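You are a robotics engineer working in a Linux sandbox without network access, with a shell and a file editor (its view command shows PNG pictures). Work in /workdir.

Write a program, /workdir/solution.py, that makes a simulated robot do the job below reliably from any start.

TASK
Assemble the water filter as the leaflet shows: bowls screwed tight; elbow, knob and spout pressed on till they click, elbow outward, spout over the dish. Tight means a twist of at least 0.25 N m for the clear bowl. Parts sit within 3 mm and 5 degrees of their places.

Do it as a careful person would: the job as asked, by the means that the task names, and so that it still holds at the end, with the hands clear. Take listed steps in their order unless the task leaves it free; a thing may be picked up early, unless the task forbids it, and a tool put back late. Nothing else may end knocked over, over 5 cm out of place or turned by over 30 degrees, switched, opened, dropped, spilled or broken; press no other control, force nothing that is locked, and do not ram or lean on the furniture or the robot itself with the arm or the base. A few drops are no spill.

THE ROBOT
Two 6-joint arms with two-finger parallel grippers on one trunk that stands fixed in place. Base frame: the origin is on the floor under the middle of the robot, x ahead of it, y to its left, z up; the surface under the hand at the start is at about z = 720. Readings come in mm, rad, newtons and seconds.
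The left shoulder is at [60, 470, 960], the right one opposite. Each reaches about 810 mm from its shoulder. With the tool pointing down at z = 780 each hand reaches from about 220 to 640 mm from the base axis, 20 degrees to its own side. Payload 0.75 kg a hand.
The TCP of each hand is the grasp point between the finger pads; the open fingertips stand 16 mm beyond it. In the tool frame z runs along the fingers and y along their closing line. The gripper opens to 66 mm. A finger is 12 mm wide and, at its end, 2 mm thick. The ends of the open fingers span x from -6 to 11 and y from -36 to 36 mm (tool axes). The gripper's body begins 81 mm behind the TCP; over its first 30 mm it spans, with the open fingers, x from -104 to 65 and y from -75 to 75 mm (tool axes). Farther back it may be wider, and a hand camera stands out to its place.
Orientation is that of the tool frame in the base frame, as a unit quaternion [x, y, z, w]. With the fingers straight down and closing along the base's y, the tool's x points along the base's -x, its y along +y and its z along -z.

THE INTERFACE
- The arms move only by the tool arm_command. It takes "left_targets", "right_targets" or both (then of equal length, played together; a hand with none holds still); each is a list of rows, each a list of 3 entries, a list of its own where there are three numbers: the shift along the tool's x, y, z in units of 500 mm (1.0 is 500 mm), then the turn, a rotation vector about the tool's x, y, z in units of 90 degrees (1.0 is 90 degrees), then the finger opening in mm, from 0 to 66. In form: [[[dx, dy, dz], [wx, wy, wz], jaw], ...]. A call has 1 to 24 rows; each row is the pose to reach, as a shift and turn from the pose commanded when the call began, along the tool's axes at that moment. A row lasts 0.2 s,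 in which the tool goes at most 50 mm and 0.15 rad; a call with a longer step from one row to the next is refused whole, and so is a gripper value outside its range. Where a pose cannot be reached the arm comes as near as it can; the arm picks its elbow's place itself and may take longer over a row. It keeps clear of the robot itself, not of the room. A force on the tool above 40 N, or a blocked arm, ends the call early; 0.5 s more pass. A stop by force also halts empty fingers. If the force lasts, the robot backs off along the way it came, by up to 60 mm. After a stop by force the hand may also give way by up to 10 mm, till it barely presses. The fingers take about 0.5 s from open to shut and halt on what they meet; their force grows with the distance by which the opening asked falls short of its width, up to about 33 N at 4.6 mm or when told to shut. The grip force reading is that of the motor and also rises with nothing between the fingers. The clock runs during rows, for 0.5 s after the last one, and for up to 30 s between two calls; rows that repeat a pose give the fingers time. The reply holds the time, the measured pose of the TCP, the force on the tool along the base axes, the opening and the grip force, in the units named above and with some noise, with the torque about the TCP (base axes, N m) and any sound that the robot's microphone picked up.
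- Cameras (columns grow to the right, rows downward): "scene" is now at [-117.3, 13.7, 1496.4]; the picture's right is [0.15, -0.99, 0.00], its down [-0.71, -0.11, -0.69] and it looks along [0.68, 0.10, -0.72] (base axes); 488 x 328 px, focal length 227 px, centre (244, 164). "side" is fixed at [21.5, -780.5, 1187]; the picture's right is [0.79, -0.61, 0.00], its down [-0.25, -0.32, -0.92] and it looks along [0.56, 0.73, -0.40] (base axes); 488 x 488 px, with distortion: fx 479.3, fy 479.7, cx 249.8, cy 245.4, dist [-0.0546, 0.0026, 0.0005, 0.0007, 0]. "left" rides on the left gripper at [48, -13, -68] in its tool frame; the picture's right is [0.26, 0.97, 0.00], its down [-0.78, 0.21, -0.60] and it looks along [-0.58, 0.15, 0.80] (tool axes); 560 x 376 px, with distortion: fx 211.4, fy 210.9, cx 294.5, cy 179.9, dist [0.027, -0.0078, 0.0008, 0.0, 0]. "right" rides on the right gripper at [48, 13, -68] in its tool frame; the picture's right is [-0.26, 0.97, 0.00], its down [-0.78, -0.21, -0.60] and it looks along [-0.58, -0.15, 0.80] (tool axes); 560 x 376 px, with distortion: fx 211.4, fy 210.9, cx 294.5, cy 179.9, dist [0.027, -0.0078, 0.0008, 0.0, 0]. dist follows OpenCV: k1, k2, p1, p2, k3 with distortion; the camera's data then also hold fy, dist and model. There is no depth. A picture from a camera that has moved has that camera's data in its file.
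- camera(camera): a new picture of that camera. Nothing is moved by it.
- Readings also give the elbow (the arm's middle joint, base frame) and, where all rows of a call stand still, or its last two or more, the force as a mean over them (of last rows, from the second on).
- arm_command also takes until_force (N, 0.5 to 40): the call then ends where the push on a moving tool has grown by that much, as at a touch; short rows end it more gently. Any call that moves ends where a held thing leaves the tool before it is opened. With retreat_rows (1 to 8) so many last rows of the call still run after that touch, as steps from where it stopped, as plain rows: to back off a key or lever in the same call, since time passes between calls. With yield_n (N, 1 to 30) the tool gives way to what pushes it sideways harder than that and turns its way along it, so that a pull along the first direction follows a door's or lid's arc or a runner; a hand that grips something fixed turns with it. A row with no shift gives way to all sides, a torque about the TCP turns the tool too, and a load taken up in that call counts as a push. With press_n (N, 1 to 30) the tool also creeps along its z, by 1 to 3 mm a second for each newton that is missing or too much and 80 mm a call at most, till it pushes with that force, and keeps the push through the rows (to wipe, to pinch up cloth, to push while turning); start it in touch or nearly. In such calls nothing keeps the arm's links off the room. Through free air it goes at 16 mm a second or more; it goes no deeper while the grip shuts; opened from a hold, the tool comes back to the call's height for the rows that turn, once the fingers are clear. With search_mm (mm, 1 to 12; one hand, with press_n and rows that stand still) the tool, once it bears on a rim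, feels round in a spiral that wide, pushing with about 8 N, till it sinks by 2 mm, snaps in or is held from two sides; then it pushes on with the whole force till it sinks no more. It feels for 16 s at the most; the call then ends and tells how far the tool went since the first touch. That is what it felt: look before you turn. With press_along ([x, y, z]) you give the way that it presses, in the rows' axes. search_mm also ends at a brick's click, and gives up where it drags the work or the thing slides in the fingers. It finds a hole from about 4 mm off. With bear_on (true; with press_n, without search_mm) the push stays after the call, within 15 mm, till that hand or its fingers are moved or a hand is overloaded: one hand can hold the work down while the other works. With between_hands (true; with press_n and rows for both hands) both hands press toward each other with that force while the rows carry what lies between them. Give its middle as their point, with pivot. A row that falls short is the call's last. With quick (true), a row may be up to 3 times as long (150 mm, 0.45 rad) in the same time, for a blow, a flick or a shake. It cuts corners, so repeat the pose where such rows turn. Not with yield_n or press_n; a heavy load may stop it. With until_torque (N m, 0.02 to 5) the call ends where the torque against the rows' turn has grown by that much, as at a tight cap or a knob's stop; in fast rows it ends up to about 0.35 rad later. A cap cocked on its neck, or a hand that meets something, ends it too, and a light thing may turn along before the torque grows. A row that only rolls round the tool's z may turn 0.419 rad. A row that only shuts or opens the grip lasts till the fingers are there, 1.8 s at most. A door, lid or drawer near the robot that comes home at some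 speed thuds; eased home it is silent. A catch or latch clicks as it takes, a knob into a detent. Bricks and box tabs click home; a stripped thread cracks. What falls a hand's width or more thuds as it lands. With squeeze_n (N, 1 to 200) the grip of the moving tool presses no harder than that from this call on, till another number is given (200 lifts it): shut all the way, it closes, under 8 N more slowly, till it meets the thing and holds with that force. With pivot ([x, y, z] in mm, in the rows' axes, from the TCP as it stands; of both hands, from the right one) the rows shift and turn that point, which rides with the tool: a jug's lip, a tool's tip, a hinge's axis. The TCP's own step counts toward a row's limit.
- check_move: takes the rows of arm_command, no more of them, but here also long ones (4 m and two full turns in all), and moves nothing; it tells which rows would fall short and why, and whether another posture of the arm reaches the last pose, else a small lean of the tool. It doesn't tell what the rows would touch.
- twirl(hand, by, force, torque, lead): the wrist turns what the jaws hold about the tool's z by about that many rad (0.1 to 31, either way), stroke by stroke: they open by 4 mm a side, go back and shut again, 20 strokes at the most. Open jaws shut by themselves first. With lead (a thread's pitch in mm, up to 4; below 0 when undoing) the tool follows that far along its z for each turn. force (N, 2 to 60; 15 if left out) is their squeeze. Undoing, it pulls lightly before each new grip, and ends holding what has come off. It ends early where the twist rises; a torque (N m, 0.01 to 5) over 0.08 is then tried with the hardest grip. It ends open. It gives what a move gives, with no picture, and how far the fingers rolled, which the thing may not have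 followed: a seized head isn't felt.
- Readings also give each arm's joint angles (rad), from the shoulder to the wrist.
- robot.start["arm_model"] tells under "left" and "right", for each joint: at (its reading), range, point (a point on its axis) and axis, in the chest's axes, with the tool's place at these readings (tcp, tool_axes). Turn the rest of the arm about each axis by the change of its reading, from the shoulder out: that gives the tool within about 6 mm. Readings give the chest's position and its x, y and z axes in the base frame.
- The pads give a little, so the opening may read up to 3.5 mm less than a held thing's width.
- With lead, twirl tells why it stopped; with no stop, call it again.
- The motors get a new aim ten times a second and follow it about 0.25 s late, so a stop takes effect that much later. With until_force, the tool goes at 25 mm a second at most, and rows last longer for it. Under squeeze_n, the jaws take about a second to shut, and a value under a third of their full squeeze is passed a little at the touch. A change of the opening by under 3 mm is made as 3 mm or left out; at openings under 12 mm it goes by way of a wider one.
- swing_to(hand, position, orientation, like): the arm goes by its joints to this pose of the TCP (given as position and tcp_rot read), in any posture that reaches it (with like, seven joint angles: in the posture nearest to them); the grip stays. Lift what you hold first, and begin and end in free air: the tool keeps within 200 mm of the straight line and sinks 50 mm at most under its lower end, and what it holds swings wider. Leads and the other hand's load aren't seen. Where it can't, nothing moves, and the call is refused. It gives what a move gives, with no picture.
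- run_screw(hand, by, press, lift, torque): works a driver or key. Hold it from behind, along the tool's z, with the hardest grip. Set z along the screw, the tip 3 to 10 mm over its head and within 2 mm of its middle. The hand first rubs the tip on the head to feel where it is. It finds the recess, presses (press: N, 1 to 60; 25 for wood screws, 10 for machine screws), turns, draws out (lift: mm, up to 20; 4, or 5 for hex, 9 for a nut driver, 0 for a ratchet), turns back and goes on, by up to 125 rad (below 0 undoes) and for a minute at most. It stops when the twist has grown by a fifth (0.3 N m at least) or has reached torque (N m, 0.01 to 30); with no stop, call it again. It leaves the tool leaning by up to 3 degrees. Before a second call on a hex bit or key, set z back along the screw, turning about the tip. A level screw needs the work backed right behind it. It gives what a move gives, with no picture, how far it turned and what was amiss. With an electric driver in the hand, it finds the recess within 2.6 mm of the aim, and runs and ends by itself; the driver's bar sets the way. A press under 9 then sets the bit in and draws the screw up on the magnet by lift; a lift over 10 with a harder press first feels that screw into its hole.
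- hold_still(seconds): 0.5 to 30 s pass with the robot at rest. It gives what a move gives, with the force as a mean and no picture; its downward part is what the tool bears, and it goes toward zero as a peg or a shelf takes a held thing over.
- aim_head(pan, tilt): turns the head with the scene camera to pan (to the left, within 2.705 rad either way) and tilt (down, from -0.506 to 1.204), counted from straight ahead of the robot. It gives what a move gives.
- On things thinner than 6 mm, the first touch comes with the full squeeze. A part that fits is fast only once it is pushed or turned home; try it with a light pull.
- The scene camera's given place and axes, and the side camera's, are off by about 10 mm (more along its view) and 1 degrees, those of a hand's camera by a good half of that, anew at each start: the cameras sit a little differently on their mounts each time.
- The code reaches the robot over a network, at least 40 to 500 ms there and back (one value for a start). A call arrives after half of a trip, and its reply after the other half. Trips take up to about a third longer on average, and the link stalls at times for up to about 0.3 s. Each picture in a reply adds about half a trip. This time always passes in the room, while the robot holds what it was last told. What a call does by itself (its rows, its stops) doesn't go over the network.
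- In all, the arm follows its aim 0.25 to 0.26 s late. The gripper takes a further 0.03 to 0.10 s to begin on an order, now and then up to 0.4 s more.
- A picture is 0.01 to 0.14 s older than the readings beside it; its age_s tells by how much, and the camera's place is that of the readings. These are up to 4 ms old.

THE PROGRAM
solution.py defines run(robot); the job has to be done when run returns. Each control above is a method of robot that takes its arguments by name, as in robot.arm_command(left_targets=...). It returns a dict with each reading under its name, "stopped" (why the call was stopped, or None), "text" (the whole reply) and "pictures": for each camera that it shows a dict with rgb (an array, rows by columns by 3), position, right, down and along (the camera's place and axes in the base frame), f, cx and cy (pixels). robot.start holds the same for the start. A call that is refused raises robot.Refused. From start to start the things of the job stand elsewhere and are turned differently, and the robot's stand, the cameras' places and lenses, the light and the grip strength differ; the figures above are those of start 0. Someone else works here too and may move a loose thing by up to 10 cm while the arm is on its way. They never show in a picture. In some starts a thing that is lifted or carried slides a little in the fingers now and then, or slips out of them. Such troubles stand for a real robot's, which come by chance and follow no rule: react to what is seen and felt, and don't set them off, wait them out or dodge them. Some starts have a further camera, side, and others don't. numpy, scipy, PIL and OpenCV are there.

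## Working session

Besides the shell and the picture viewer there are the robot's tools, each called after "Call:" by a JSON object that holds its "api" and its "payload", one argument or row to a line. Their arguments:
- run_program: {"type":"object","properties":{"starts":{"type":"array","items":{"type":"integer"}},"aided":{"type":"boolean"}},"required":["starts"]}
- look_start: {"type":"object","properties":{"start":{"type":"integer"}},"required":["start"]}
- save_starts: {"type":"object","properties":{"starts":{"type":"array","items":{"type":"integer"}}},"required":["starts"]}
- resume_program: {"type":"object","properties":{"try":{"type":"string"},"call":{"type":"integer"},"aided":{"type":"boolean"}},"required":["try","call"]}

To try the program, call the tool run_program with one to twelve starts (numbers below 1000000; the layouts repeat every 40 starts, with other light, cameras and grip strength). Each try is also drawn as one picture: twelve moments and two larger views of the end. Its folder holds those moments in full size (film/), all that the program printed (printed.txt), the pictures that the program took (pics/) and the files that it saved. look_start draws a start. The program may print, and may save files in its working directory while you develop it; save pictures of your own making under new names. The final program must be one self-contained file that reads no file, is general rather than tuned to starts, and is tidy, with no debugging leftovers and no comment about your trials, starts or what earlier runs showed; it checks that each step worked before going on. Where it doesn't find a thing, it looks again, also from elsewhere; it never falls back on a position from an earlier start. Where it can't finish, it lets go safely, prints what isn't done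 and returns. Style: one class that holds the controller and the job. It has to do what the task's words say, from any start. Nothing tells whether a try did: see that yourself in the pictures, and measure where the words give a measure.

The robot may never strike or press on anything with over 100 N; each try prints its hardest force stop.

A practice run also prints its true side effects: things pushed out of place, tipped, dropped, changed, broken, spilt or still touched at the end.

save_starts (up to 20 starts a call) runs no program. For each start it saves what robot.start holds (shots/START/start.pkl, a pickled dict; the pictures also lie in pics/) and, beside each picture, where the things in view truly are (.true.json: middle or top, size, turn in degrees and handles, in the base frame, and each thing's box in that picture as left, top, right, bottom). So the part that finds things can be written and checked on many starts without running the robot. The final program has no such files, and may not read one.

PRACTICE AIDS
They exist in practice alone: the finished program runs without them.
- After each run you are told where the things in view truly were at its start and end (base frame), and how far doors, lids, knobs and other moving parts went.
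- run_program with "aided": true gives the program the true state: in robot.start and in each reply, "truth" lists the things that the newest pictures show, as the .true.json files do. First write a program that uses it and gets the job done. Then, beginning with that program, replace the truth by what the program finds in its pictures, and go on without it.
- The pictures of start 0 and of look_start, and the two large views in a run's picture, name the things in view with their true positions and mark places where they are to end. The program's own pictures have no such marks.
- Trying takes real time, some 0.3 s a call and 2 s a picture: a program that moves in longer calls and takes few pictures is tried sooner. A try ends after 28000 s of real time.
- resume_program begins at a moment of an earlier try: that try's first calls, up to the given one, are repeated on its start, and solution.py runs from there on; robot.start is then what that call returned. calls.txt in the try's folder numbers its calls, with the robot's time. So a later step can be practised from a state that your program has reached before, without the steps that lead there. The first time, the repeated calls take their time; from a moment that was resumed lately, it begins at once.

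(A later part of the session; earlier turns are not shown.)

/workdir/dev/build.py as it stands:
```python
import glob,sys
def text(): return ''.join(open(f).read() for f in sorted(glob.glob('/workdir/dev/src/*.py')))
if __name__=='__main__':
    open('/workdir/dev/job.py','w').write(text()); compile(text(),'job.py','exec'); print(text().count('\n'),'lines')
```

```bash
cd /workdir && cat dev/src/g_handle.py
```

```text
    # ------------------------------------------------------------ taking and putting

    def screens(self, thing):
        """The shapes that may hide a thing, or the base, from a camera."""
        near = [(other.kind.form, other.pose) for other in self.things
                if other is not thing and other.pose is not None and other.name != 'ring']
        return near + ([(BASE.form, self.base)] if thing else [])

    def refit(self, views, thing, guess, mm, degrees, reaches):
        """Fits a resting thing that may be off by mm sideways and upward, and by degrees of tilt and yaw."""
        known = belief(np.repeat(mm, (2, 1)), np.repeat(degrees, (2, 1)), inv(guess) @ shift(guess[:3, 3]))
        return fit(views, thing.kind.form, guess, known, reaches, self.screens(thing))

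    def grip(self, move):
        """Looks at a thing from ever closer and grips it."""
        arm, thing, hold = move.arm, move.thing, move.grip
        arm.jaw, thing.in_doubt = opening_for(move.width), True
        height, tilt = dict(spout=(1.3, 1), elbow=(1.5, 4), ring=(4, 4)).get(thing.name, (1.5, 1.5))
        self.travel(arm, self.solve(arm, thing.pose @ hold @ shift(-STAND_OFF * Z)))
        for back, slide, reaches in ((25, 10, (14, 8, 5, 3, 2)), (0, 3, (6, 3, 2))):
            view = self.look(arm)
            result = self.refit([view], thing, thing.pose, (slide if thing.seat is None else 1.5, height), (tilt, slide), reaches)
            self.note('close', thing.name, result.share, result.count, untwist(inv(thing.pose) @ result.pose) * [1, 1, 1, 57, 57, 57], view=view, fits=[result])
            if result.share < thing.kind.clarity:
                raise Trouble(f'the {thing.name} is not where it was')
            thing.pose = result.pose
            if back:
                self.glide(arm, thing.pose @ hold @ shift(-back * Z))
        goal = thing.pose @ hold
        too_low = max(TABLE + 1 - carry(goal, hand_balls(arm.side, arm.jaw)[:, :3])[:, 2].min(), 0)
        goal[2, 3] += too_low
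        try:
            self.arrive(arm, goal, 8 * Z, goal[:3, 2], 0.9)
        except OutOfReach:
            if norm((self.tool(arm) - goal)[:3, 3]) > move.width / 3:
                raise
        if too_low > 2:
            self.press(arm, 1, 4)
        self.set_jaw(arm, 0, squeeze_n=200)
        self.note('gripped', self.reading(arm, 'width'), self.reading(arm, 'grasp_force'))
        if not max(move.width - 7, 1.5) < self.reading(arm, 'width') < move.width + 1.8:
            raise Trouble(f'the fingers missed the {thing.name}')
        pose = inv(self.tool(arm)) @ thing.pose
        pose[1, 3] -= carry(pose @ hold, PAD)[1]
        arm.load = NS(thing=thing, pose=pose, width=move.width, origin=self.tool(arm), floor=bottom(thing.kind.room, thing.pose))

    def check_load(self, arm):
        """Sees how the load sits between the pads, where it may have slid or swung."""
        load, view = arm.load, self.look(arm)
        if not max(load.width - 7, 1.5) < view.width < load.width + 4:
            raise Trouble(f'the {load.thing.name} has slipped')
        guess, pads, kind = view.tool @ load.pose, inv(load.pose) @ shift(PAD), load.thing.kind
        if load.thing.name == 'spout' and load.thing.seat is not None:
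            yaws = np.radians(np.arange(-14, 15, 2))[:, None]
            result = fit_arc([view], kind, guess @ spin(2, yaws), 0.5 * np.abs(yaws))
            load.seen = result.merit > 0.5
        else:
            mm, degrees = ((2, 0.4, 2), (2, 3, 1.5)) if load.thing.name == 'spout' else ((3, 0.4, 3), (1.5, 5, 1.5))
            known = belief(mm, degrees, pads)
            results = [fit([view], kind.form, guess, known, reaches) for reaches in ((4, 3, 2), (16, 9, 5, 3, 2))]
            result, enough = max(results, key=lambda result: result.count), min(kind.clarity, 0.4)
            if result.share < enough and load.thing.name not in ('spout', 'ring'):
                result = fit([view], kind.form, guess, belief((10, 0.4, 10), (1.5, 20, 1.5), pads), (30, 22, 16, 9, 5, 3, 2))
            elif load.thing.name == 'elbow':
                result = fit([view], kind.form, result.pose, known, (4, 3, 2))
            load.seen = result.share > enough
        self.note('held', load.thing.name, result.share, result.count, untwist(inv(guess) @ result.pose) * [1, 1, 1, 57, 57, 57], self.reading(arm, 'width'), view=view, fits=[result])
        if load.seen:
            load.pose = inv(view.tool) @ result.pose
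        load.thing.pose = view.tool @ load.pose
        return view

    def check_swing(self, arm):
        """Sees from the other hand how the spout has swung between the pads, since their own camera looks along that swing.

        Tells whether to go on: not if the spout is missing from a clear view, unless new grips have not helped.
        """
        load, view = arm.load, self.look(self.arms[arm.side > 0])
        guess, hinge = self.tool(arm) @ load.pose, inv(load.pose) @ shift(PAD) @ spin(0, np.pi / 2)
        swings = np.radians(np.arange(-44, 45, 2))[:, None]
        yaws, slides = mesh(np.radians(np.arange(-15, 16, 3)), range(-10, 11, 2))
        starts = guess @ hinge @ spin(2, swings) @ inv(hinge) @ spin(2, yaws) @ shift(np.outer(slides, Z))
        doubts = 0.2 * np.abs(swings) + 0.15 * np.abs(yaws) + np.abs(slides) / 300
        result = fit_arc([view], load.thing.kind, starts, doubts, self.screens(load.thing))
        swing = untwist(inv(guess @ hinge) @ result.pose @ hinge)[5]
        self.note('swing', result.merit, result.share, np.degrees(swing), untwist(inv(guess) @ result.pose) * [1, 1, 1, 57, 57, 57], view=view, fits=[result], extra=dict(guess=guess, hinge=hinge))
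        seen = result.merit > 0.65
        if seen:
            load.pose = load.pose @ hinge @ spin(2, swing) @ inv(hinge)
        return seen or visibility(view, carry(guess, load.thing.kind.room.balls[:, :3])) < 0.7 or len(load.thing.tried) > 4

    def watch(self, arm):
        """Brings the other hand to where it sees what this one holds."""
        other, tool = self.arms[arm.side > 0], self.tool(arm)
        other.jaw, arm.load.thing.pose = 66.0, tool @ arm.load.pose
        target = carry(arm.load.thing.pose, [20, 0, 60])
        tour = self.viewpoints(other, target[None], 12, (190, 380), 1.3)
        if tour:
            sights = target - (self.tool(other, np.array(tour)) @ other.mount)[:, :3, 3]
            with suppress(OutOfReach):
                self.travel(other, tour[np.argmax(norm(cross(sights, cross(tool[:3, 1], Z))) / dot(sights, sights))])
        if not self.check_swing(arm):
            raise Trouble('the spout does not show where it should in the fingers')

    def track_base(self, *views):
        """Follows the base, which slides under a light push, and all that sits on it. Returns its pose as the views have it."""
        result = fit(views, BASE.form, self.base, belief((4, 4, 2), (0.4, 0.4, 0.8)), (10, 6, 3, 2), self.screens(None))
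        in_sight = sum(len(edges.points) for edges in result.edges)
        if len(views) == 1 and (in_sight < 25 or in_sight < 90 and 0.25 < result.share < 0.7):
            self.note('weak base', in_sight, result.share)
            return self.base
        if result.share < 0.7:
            starts = [*self.base @ shift(circle(16, 0, 6))] + ([self.spot_base(views)] if len(views) > 1 else [])
            known = belief((15, 15, 2), (0.4, 0.4, 4))
            results = [fit(views, BASE.form, start, known, (24, 16, 10, 6, 3, 2), self.screens(None)) for start in starts]
            result = max([result] + [other for other in results if other.count > 35], key=lambda result: result.merit)
        self.note('base', result.share, result.count, untwist(inv(self.base) @ result.pose) * [1, 1, 1, 57, 57, 57], view=views[0], fits=[result])
        if result.share < 0.5:
            raise Trouble('the base is not where it was')
        before, self.base = self.base, shift([*result.pose[:2, 3], TABLE]) @ spin(2, yaw_of(result.pose))
        for thing in self.things:
            if thing.seat is not None:
                thing.pose = self.base @ inv(before) @ thing.pose
        return result.pose

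    def hover(self, move):
        """Brings the load over where it is to go, and returns the tool pose that would put it there."""
        arm, kind, to_seat = move.arm, move.thing.kind, move.stopover is None
        place, stands_spout = self.base @ move.seat if to_seat else move.stopover, to_seat and move.thing.name == 'spout'
        if kind.symmetric or stands_spout:
            place = frame(place[:3, 3], place[:3, 2], (move.put @ arm.load.pose)[:3, 0])
        seat, above = inv(self.base) @ place, shift((kind.rise if to_seat else LIFT) * Z)
        self.travel(arm, self.solve(arm, above @ place @ inv(arm.load.pose)))
        if stands_spout:
            self.watch(arm)
        view = self.check_load(arm)
        goal = (self.track_base(view) @ seat if to_seat else place) @ inv(arm.load.pose)
        if stands_spout:
            mouth, leans = shift(arm.load.pose[:3, 3]), np.radians([0, 4, -4, 8, -8])
            goals = goal @ mouth @ spin(1, leans) @ inv(mouth)
            costs = self.pose_costs(arm, goals, move.width, kind.rise, self.obstacles([move.thing])) + 40 * np.abs(leans)
            if costs.min() > 14:
                raise Trouble('the spout has swung too far in the fingers')
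            goal = goals[costs.argmin()]
        self.glide(arm, above @ goal)
        return goal

    def back_off(self, arm, way):
        self.glide(arm, shift(way) @ self.tool(arm))
        self.swing(arm, self.joints(arm))

    def release(self, arm):
        load, arm.load = arm.load, None
        load.thing.pose = self.tool(arm) @ load.pose
        self.set_jaw(arm, opening_for(load.width))
        self.back_off(arm, -STAND_OFF * self.tool(arm)[:3, 2])

    def set_down(self, arm, goal):
        """Lowers the load till it bears, and lets go."""
        self.arrive(arm, shift(8 * Z) @ goal, arm.load.pose[:3, 3], -Z, 2)
        self.press(arm, 4, 7)
        self.release(arm)

    def feel_peg(self, arm, goal):
        """Sets the spout's rim on top of its peg, which tells how far it is from the camera. Returns the goal, set right."""
        load, seat, aside = arm.load, goal @ arm.load.pose, unit(goal[:3, 1] * [1, 1, 0])
        aside *= np.copysign(6.5, aside @ self.base[:3, :3] @ (X - Y))
        self.arrive(arm, shift(aside + 22 * Z) @ goal, load.pose[:3, 3], -Z, 1.2)
        self.press(arm, 3, 9)
        tool = self.tool(arm)
        sight, error = unit((tool @ (load.pose - arm.mount))[:3, 3]), PEG_TOP - DECK - (tool @ load.pose - seat)[2, 3]
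        self.note('felt', error, sight, (tool @ load.pose - seat)[:3, 3] - aside, self.reading(arm, 'wrist_force'))
        self.back_off(arm, (9 if error < 11 else 25) * Z)
        if error >= 11:
            raise Trouble('the spout has missed its peg')
        way = 16 * sight[2] * sight + Z
        load.pose = inv(tool) @ shift(error * way / way[2]) @ tool @ load.pose
        return seat @ inv(load.pose)

    def lower_in(self, move):
        """Lowers the load into its seat or onto its peg, feeling round for it if it stops on the rim.

        That may twist a small part in the fingers, so it is then taken anew, and the spout is after any miss.
        """
        arm, kind, spout = move.arm, move.thing.kind, move.thing.name == 'spout'
        entered, axes = kind.drop + max(kind.mouth / 2, 4) - 2 * (move.thing.name == 'grid'), []

        def offset():
            self.note('lowered', move.thing.name, untwist(inv(seat) @ self.tool(arm) @ arm.load.pose) * [1, 1, 1, 57, 57, 57], self.reading(arm, 'wrist_force'), self.reply['stopped'])
            return (self.tool(arm) @ arm.load.pose - seat)[:3, 3]

        for _ in range(1 if spout else 3):
            goal = self.hover(move)
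            seat = goal @ arm.load.pose
            axes.append(arm.load.pose[:3, 2])
            if move.thing.name in PRESS_FITS and angle(axes[0], axes[-1]) > 0.12:
                raise Trouble(f'the {move.thing.name} has swung in the fingers')
            if spout:
                goal = self.feel_peg(arm, goal)
            self.arrive(arm, shift((kind.mouth + (4 if spout else 7)) * Z) @ goal, arm.load.pose[:3, 3], -Z)
            self.glide(arm, shift((kind.mouth - 3) * Z - offset()) @ self.tool(arm), 4)
            self.press(arm, 4, 9 if spout else 6)
            for _ in range(1 + spout):
                if entered - 2 * spout < offset()[2] < kind.mouth + 14:
                    self.press(arm, 4, 7, search_mm=4)
            upright = not spout or self.check_swing(arm) and (self.tool(arm) @ arm.load.pose)[2, 2] > 0.97
            if move.thing.fast or upright and offset()[2] < entered and norm(offset()[:2]) < (7 if spout else 10):
                return
            self.back_off(arm, (kind.rise - offset()[2]) * Z)
        raise Blocked(f'the {move.thing.name} does not go into its seat')

    def shove(self, things):
        """Pushes one of these parts out of a place where no hand can take it."""
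        for thing in things:
            thing.in_doubt = True
        for shove in filter(None, map(self.plan_shove, things)):
            arm, start, way = shove.arm, shove.start, shove.way
            self.note('shove', shove.thing.name, arm.name, shove.cost, start[:3, 3], way)
            arm.jaw = opening_for(0)
            self.travel(arm, self.solve(arm, start @ shift(-STAND_OFF * Z)))
            self.arrive(arm, start, TIP, start[:3, 2], 2)
            self.glide(arm, shift(way) @ start, 8, until_force=12)
            shove.thing.pose = shift(way) @ shove.thing.pose
            self.back_off(arm, -10 * unit(way) - STAND_OFF * start[:3, 2])
            return
        raise Trouble(f'no hand can bring the {things[0].name} to its seat')

    # ------------------------------------------------------------ the joints of the filter

    def hook_ring(self, move):
        """Hooks the ring's far side over the neck, draws it snug, levels it and lets it fall."""
        arm, goal = move.arm, self.hover(move)
        centre = (goal @ arm.load.pose)[:3, 3]
        held = unit((carry(goal, PAD) - centre) * [1, 1, 0])
        far = frame(centre - 25 * held, Z, held)
        stages = [far @ shift([-slack, 0, NECK_TOP - DECK + height]) @ spin(1, -tilt) @ inv(far) @ goal
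                  for tilt, height, slack in ((HOOK, 5, 2.5), (HOOK, -4.5, 2.5), (HOOK, -4.5, -3), (0.62 * HOOK, -4.3, -4))]
        self.arrive(arm, stages[0], arm.load.pose[:3, 3], -Z)
        for stage in stages[1:]:
            self.glide(arm, stage, 3)
            self.note('hook', untwist(inv(far) @ self.tool(arm) @ inv(goal) @ far) * [1, 1, 1, 57, 57, 57] - [0, 0, NECK_TOP - DECK, 0, 0, 0], self.reading(arm, 'wrist_force'))
        self.relax(arm)
        arm.load = None
        self.set_jaw(arm, 16)
        self.work_loose(arm)
        self.back_off(arm, 20 * Z)

    def work_loose(self, arm):
        """Raises the fingers off a ring. If one is pinched between ring and neck, the hand is rocked till it is free."""
< truncated lines 251-278 >
        self.arrive(arm, self.track_base(self.look(arm)) @ inv(base) @ tool, TIP, -Z)
        self.press(arm, 3, 4)
        self.note('wipe', carry(inv(spot) @ self.tool(arm), TIP), self.reading(arm, 'wrist_force'))
        self.press(arm, 3, 8, aside=way)
        self.note('wipe', carry(inv(spot) @ self.tool(arm), TIP), self.reading(arm, 'wrist_force'))
        self.back_off(arm, LIFT * Z + 4 * unit(start * [1, 1, 0]))

    def press_home(self, thing):
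        """Takes a part that stands on its peg, turns it toward its place and, once there, presses it on."""
        move = self.plan_turn(thing)
        self.note('turn', move.arm.name, move.cost, np.degrees(move.yaws[[0, -1]]), np.degrees(angle((thing.pose @ move.grip)[:3, 2], -Z)), move.arrives)
        self.grip(move)
        arm, load = move.arm, move.arm.load
        load.origin, as_gripped, eased = None, load.pose, shift((thing.pose[2, 3] - TABLE - DECK + 3) * Z)
        if not (thing.pressed and abs(move.yaws[0]) < 0.06):
            yaws = spin(2, np.linspace(*move.yaws[[0, -1]], 5 * len(move.yaws)))
            self.follow(arm, self.solve(arm, eased @ self.base @ thing.seat @ yaws @ inv(load.pose)), 10)
            for look in range(3 * move.arrives):
                load.pose = as_gripped
                seat = self.track_base(self.check_load(arm)) @ thing.seat @ yaws[-1]
                if look and abs(yaw_of(inv(seat) @ thing.pose)) < np.radians(1.5):
                    break
                self.settle(arm, eased @ seat @ inv(load.pose), PAD, Z, 1.2)
        if move.arrives:
            self.press(arm, 4, 4)
            self.note('lowered', thing.name, untwist(inv(self.base @ thing.seat) @ self.tool(arm) @ load.pose) * [1, 1, 1, 57, 57, 57], self.reading(arm, 'wrist_force'))
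            self.push_till_click(arm)
            thing.pressed = thing.name == 'spout'
        self.release(arm)
        thing.in_doubt = False

    def screw(self, bowl):
        """Runs a bowl down its thread, stroke by stroke, and tightens it. The light grip slips at the thread's end."""
        arm, stroke = self.stroke_for(bowl)
        arm.jaw, turned, twists = 66.0, 0.0, [0.0]
        self.travel(arm, self.solve(arm, shift(35 * Z) @ self.base @ bowl.seat @ stroke[0]))
        sinking = shift(np.outer(np.linspace(0, 1 + PITCH * len(stroke) / 36, len(stroke)), -Z))
        while turned < 5 and len(twists) < 12:
            seat = self.track_base(self.look(arm)) @ bowl.seat
            self.glide(arm, seat @ stroke[0], 8)
            self.settle(arm, seat @ stroke[0], 8 * Z, Z, 1.2)
            self.set_jaw(arm, 0, squeeze_n=12)
            if not 45 < self.reading(arm, 'width') < 56:
                self.set_jaw(arm, 66)
                break
            stopped = self.follow(arm, self.solve(arm, seat @ sinking @ stroke)[1:], until_torque=0.14)
            count = norm(untwist(inv(seat @ stroke) @ self.tool(arm))[:, 3:]).argmin()
            turned += max(count, 1) / 36
            self.note('stroke', turned, self.twist_felt(arm), self.reading(arm, 'wrist_force'), self.reading(arm, 'width'), bool(stopped))
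            if stopped or self.twist_felt(arm) > 0.2:
                twists.append(self.tighten(arm))
            bowl.fast = max(twists) > TIGHT or sum(value > TIGHT_ENOUGH for value in twists) > 2
            self.set_jaw(arm, 66)
            if bowl.fast:
                print(f'A bowl is tight: the wrist read {max(twists):.2f} N m.')
                break
            self.follow(arm, self.solve(arm, seat @ stroke[count::-1]))
        self.back_off(arm, LIFT * Z)

    def tighten(self, arm):
        """Turns on about the bowl's axis in small steps with the full grip. Returns the greatest twist that was kept up."""
        self.set_jaw(arm, 0, squeeze_n=200)
        best = 0.0
        for count in range(24):
            before, T = self.twist_felt(arm), links(arm.root, arm.aim)[-1]
            step = np.clip(0.8 * GIVE[5] * (TIGHT + 0.06 + 0.01 * count - before), 0.002, 0.012)
            T[:3, :3] = spin(2, -step)[:3, :3] @ T[:3, :3]
            self.send(arm, np.tile(joints_for(arm.root, T), (3, 1)))
            self.note('tighten', self.twist_felt(arm), self.joints(arm)[5] * 57, self.reading(arm, 'wrist_force'), self.reading(arm, 'moment'))
            best = max(best, (before + self.twist_felt(arm)) / 2)
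            if best > TIGHT or count > 10 and best < 0.2:
                break
        return best

    def inspect(self, thing):
        """Sees how a thing lies at its seat, from several sides unless a first look from above can tell and is good.

        Tells whether it is in its place, and its pose if it is there at all.
        """
        kind, others, yaw = thing.kind, self.screens(thing), yaw_of(inv(self.base @ thing.seat) @ thing.pose)
        starts, known = [UPRIGHT], belief((1, 1, 4), (1.5, 1.5, 10))
        if thing.name == 'ring':
            starts, known = [UPRIGHT, *COCKED], belief(1, 1.5)
        elif thing.name == 'elbow':
            starts = spin(2, yaw + np.radians([0] if thing.fast else np.arange(-24, 25, 8)))
        for again in [True] if thing.name in ('dish', 'grid', 'spout') else [False, True]:
            away = np.add((130, 190), kind.middle[2] / 2)
            views = self.views_of(carry(thing.pose, kind.middle), 3, away=away) if again else [self.look(self.last_arm)]
            seat = self.track_base(*views) @ thing.seat
            if thing.name == 'spout':
                starts = seat @ LEANS @ spin(2, np.radians(np.arange(0, 360, 2)))[:, None]
                result = fit_arc(views, kind, starts, 0.15 * angle(LEANS[:, :3, 2], Z), others)
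            else:
                results = [fit(views, kind.form, seat @ start, known, (6, 4, 3, 2), others) for start in starts]
                result = max(results, key=lambda result: result.merit)
            error = untwist(inv(seat) @ result.pose)
            self.note('inspect', thing.name, result.share, result.count, error * [1, 1, 1, 57, 57, 57], view=views[0], fits=[result])
            error[2] = max(error[2], error[2] / 2)  # Nothing can lie below its seat.
            seen = result.merit > 0.78 if thing.name == 'spout' else result.share > kind.clarity and result.count > 15
            mm, degrees = (3, 5) if thing.fast else (2.5, 4)
            seated = seen and norm(error[:3]) < mm and norm(error[3:5 if kind.symmetric else 6]) < np.radians(degrees)
            if seated or again:
                return seated, result.pose if seen else None

    # ------------------------------------------------------------ the job

    def carry_out(self, move):
        """Takes a thing and leaves it in its seat or at a stopover."""
        arm, thing = move.arm, move.thing
        self.note('move', thing.name, arm.name, move.cost, np.degrees(angle((thing.pose @ move.grip)[:3, 2], -Z)), np.degrees(angle(move.put[:3, 2], -Z)), move.width, move.stopover is None)
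        thing.tried.append((arm, thing.pose @ move.grip))
        self.grip(move)
        self.glide(arm, shift(self.lift_for(thing) * Z) @ self.tool(arm))
        between_pads = carry(inv(arm.load.pose), PAD)
        self.check_load(arm)
        if len(thing.tried) < 4 and not (arm.load.seen and norm(carry(arm.load.pose, between_pads) - PAD) < 12):
            raise Trouble(f'the {thing.name} does not show where it should in the fingers')
        if move.stopover is not None:
            self.set_down(arm, self.hover(move))
            thing.pose = move.stopover
        else:
            if thing.name == 'ring':
                self.hook_ring(move)
            else:
                self.lower_in(move)
                arm.load.origin = None
                if thing.name == 'knob' or thing.name == 'elbow' and move.width < 25:
                    self.push_till_click(arm)
                self.release(arm)
            self.assume_seated(thing, move.seat)
        thing.in_doubt = False

    def assume_seated(self, thing, seat):
        place = self.base @ seat
        thing.seat, thing.pose = seat, place if thing.kind.symmetric else frame(place[:3, 3], Z, thing.pose[:3, 0])

    def free_seats(self, name):
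        return [seat for part, seat in STEPS if part == name and not any(thing.seat is seat for thing in self.things)]

    def finish(self, thing):
        """Works on a thing that was left in its seat. Tells whether it is done; if it has to be taken anew, it loses its seat."""
        if thing.name == 'bowl' and not thing.fast:
            self.screw(thing)
        seated, pose = self.inspect(thing)
        if thing.fast or seated and thing.name not in PRESS_FITS + ('bowl',):
            if not seated:
                print(f'The {thing.name} is fast, but does not look quite in its place.')
            return True
        if pose is None:
            thing.seat, thing.in_doubt = None, True
        elif thing.name == 'ring':
            self.wipe_ring(thing, pose)
        elif thing.name in PRESS_FITS:
            thing.pose = pose
            self.press_home(thing)
        elif not seated:
            thing.seat, thing.pose = None, pose
        return False

    def free_hands(self):
        """Puts back what a hand still carries, and draws the hands out from among the parts."""
        for arm in self.arms:
            load = arm.load
            if load and load.origin is not None and self.reading(arm, 'width') > 1.5:
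                goal = shift(max(load.floor - bottom(load.thing.kind.room, load.origin @ load.pose), 0) * Z) @ load.origin
                self.travel(arm, self.solve(arm, shift(LIFT * Z) @ goal))
                self.set_down(arm, goal)
            arm.load = None
            if self.tool(arm)[2, 3] < TABLE + 190:
                self.set_jaw(arm, opening_for(self.reading(arm, 'width')))
                self.back_off(arm, 15 * Z - 30 * self.tool(arm)[:3, 2])

    def review(self):
        """Looks over the table, and puts in doubt each loose part that does not show where it was."""
        views = [view for arm in self.arms for view in self.overview(arm, 1.0)]
        for thing in self.things:
            if thing.name in dict(STEPS) and thing.seat is None and thing.pose is not None:
                near = self.nearest_views(views, thing.kind.room, thing.pose)
                thing.in_doubt |= self.refit(near, thing, thing.pose, (3, 1.5), (1.5, 3), (4, 3, 2)).share < 0.42

    def recover(self, mishaps):
        """Frees the hands, and finds the base and all that is in doubt. What was lost over its seat may lie in it."""
        self.free_hands()
        self.track_base(*self.views_of(self.base[:3, 3], 3, 80, (220, 300)))
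        if mishaps and isinstance(mishaps[-1], Blocked):
            self.review()
        for thing in self.things:
            if thing.in_doubt and thing.seat is None:
                below = [seat for seat in self.free_seats(thing.name) if mishaps and thing.pose is not None
                         and norm((self.base @ seat - thing.pose)[:2, 3]) < 22]
                if below:
                    self.assume_seated(thing, below[0])
                else:
                    self.seek(thing)
            thing.in_doubt = False

    def persist(self, attempt, *arguments):
        """Repeats an attempt till it tells of success, setting things right after each mishap."""
        mishaps = []
        for _ in range(16):
            try:
                if self.things and mishaps or any(thing.in_doubt for thing in self.things):
                    self.recover(mishaps)
                if attempt(*arguments):
                    return
                mishaps = []
            except (Trouble, self.robot.Refused) as mishap:
                self.note('trouble', mishap)
                print(f'Mishap: {mishap}.')
                mishaps.append(mishap)
                if len(mishaps) > 5:
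                    break
        raise Trouble(mishaps[-1] if mishaps else 'it would not go')

    def loose(self, name):
        """The parts of a kind that are still to be fitted, as far as they can be found."""
        things = [thing for thing in self.named(name) if thing.seat is None]
        if all(thing.pose is None for thing in things):
            self.survey(things)
        if all(thing.pose is None for thing in things):
            raise Trouble(f'the {name} is nowhere to be seen')
        return [thing for thing in things if thing.pose is not None]

    def fit_part(self, name, seat):
        """Takes a step of the leaflet one stage on. Tells whether it is done."""
        for thing in self.things:
            if thing.seat is seat:
                return self.finish(thing)
        things = self.loose(name)
        move = self.next_move(things, seat)
        if move:
            self.carry_out(move)
        else:
            self.shove(things)
        return False

    def clear_early(self, thing):
        """Moves a part that the growing filter would shut in to a roomier place, while it can still be reached."""
        if thing.pose is None or distance(BASE.room, carry(inv(self.base) @ thing.pose, thing.kind.middle)) > 130:
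            return True
        cost = self.plan(thing, *self.outlook(thing)).cost
        move = self.plan(thing, *self.outlook(thing), early=True) if cost > 4.5 else None
        if move and move.cost < cost - 1:
            self.carry_out(move)
        return True

    def prepare(self):
        """Calibrates the arms and finds all that stands on the table."""
        views = self.calibrate()
        self.things = [NS(name=name, kind=KINDS[name], pose=None, seat=None, fast=False, pressed=False, in_doubt=False, tried=[])
                       for name in [*KINDS] + 2 * ['ring', 'bowl']]
        self.survey(self.things, views)
        self.unseen = []
        return True

    def withdraw(self):
        """Sets down what a hand still carries and takes both hands clear."""
        with suppress(Trouble, self.robot.Refused):
            self.free_hands()
        for arm in self.arms:
            with suppress(Trouble, self.robot.Refused):
                self.travel(arm, arm.home)

    def assemble(self):
        """Does the leaflet's steps in their order, as far as they can be done."""
        to_do = list(STEPS)
        try:
            self.persist(self.prepare)
            for thing in self.things:
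                if thing.name in MOVABLE:
                    self.persist(self.clear_early, thing)
            while to_do:
                self.persist(self.fit_part, *to_do[0])
                to_do[:1] = [(thing.name, thing.seat) for thing in self.things
                             if thing.name in PRESS_FITS and thing.seat is not None and not thing.fast]
            print('The filter is assembled.')
        except Trouble as trouble:
            print(f'Stopped: {trouble}. Not fitted: {", ".join(name for name, _ in to_do)}.')
        self.withdraw()


def run(robot):
    FilterAssembly(robot).assemble()
```

```bash
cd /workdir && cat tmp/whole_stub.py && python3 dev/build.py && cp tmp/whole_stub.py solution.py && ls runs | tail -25
```

```text
import sys; sys.path.insert(0,'/workdir/dev')
from harness import *
@guarded
def run(robot):
    J=Dev(robot); J.assemble(); J.done()
2101 lines
055_start285
055_start286
055_start287
055_start288
055_start289
056_start190
056_start191
056_start195
056_start226
056_start280
056_start281
056_start284
056_start285
056_start288
056_start289
057_start300
057_start301
057_start302
057_start303
057_start304
057_start305
057_start306
057_start307
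057_start308
057_start309
```

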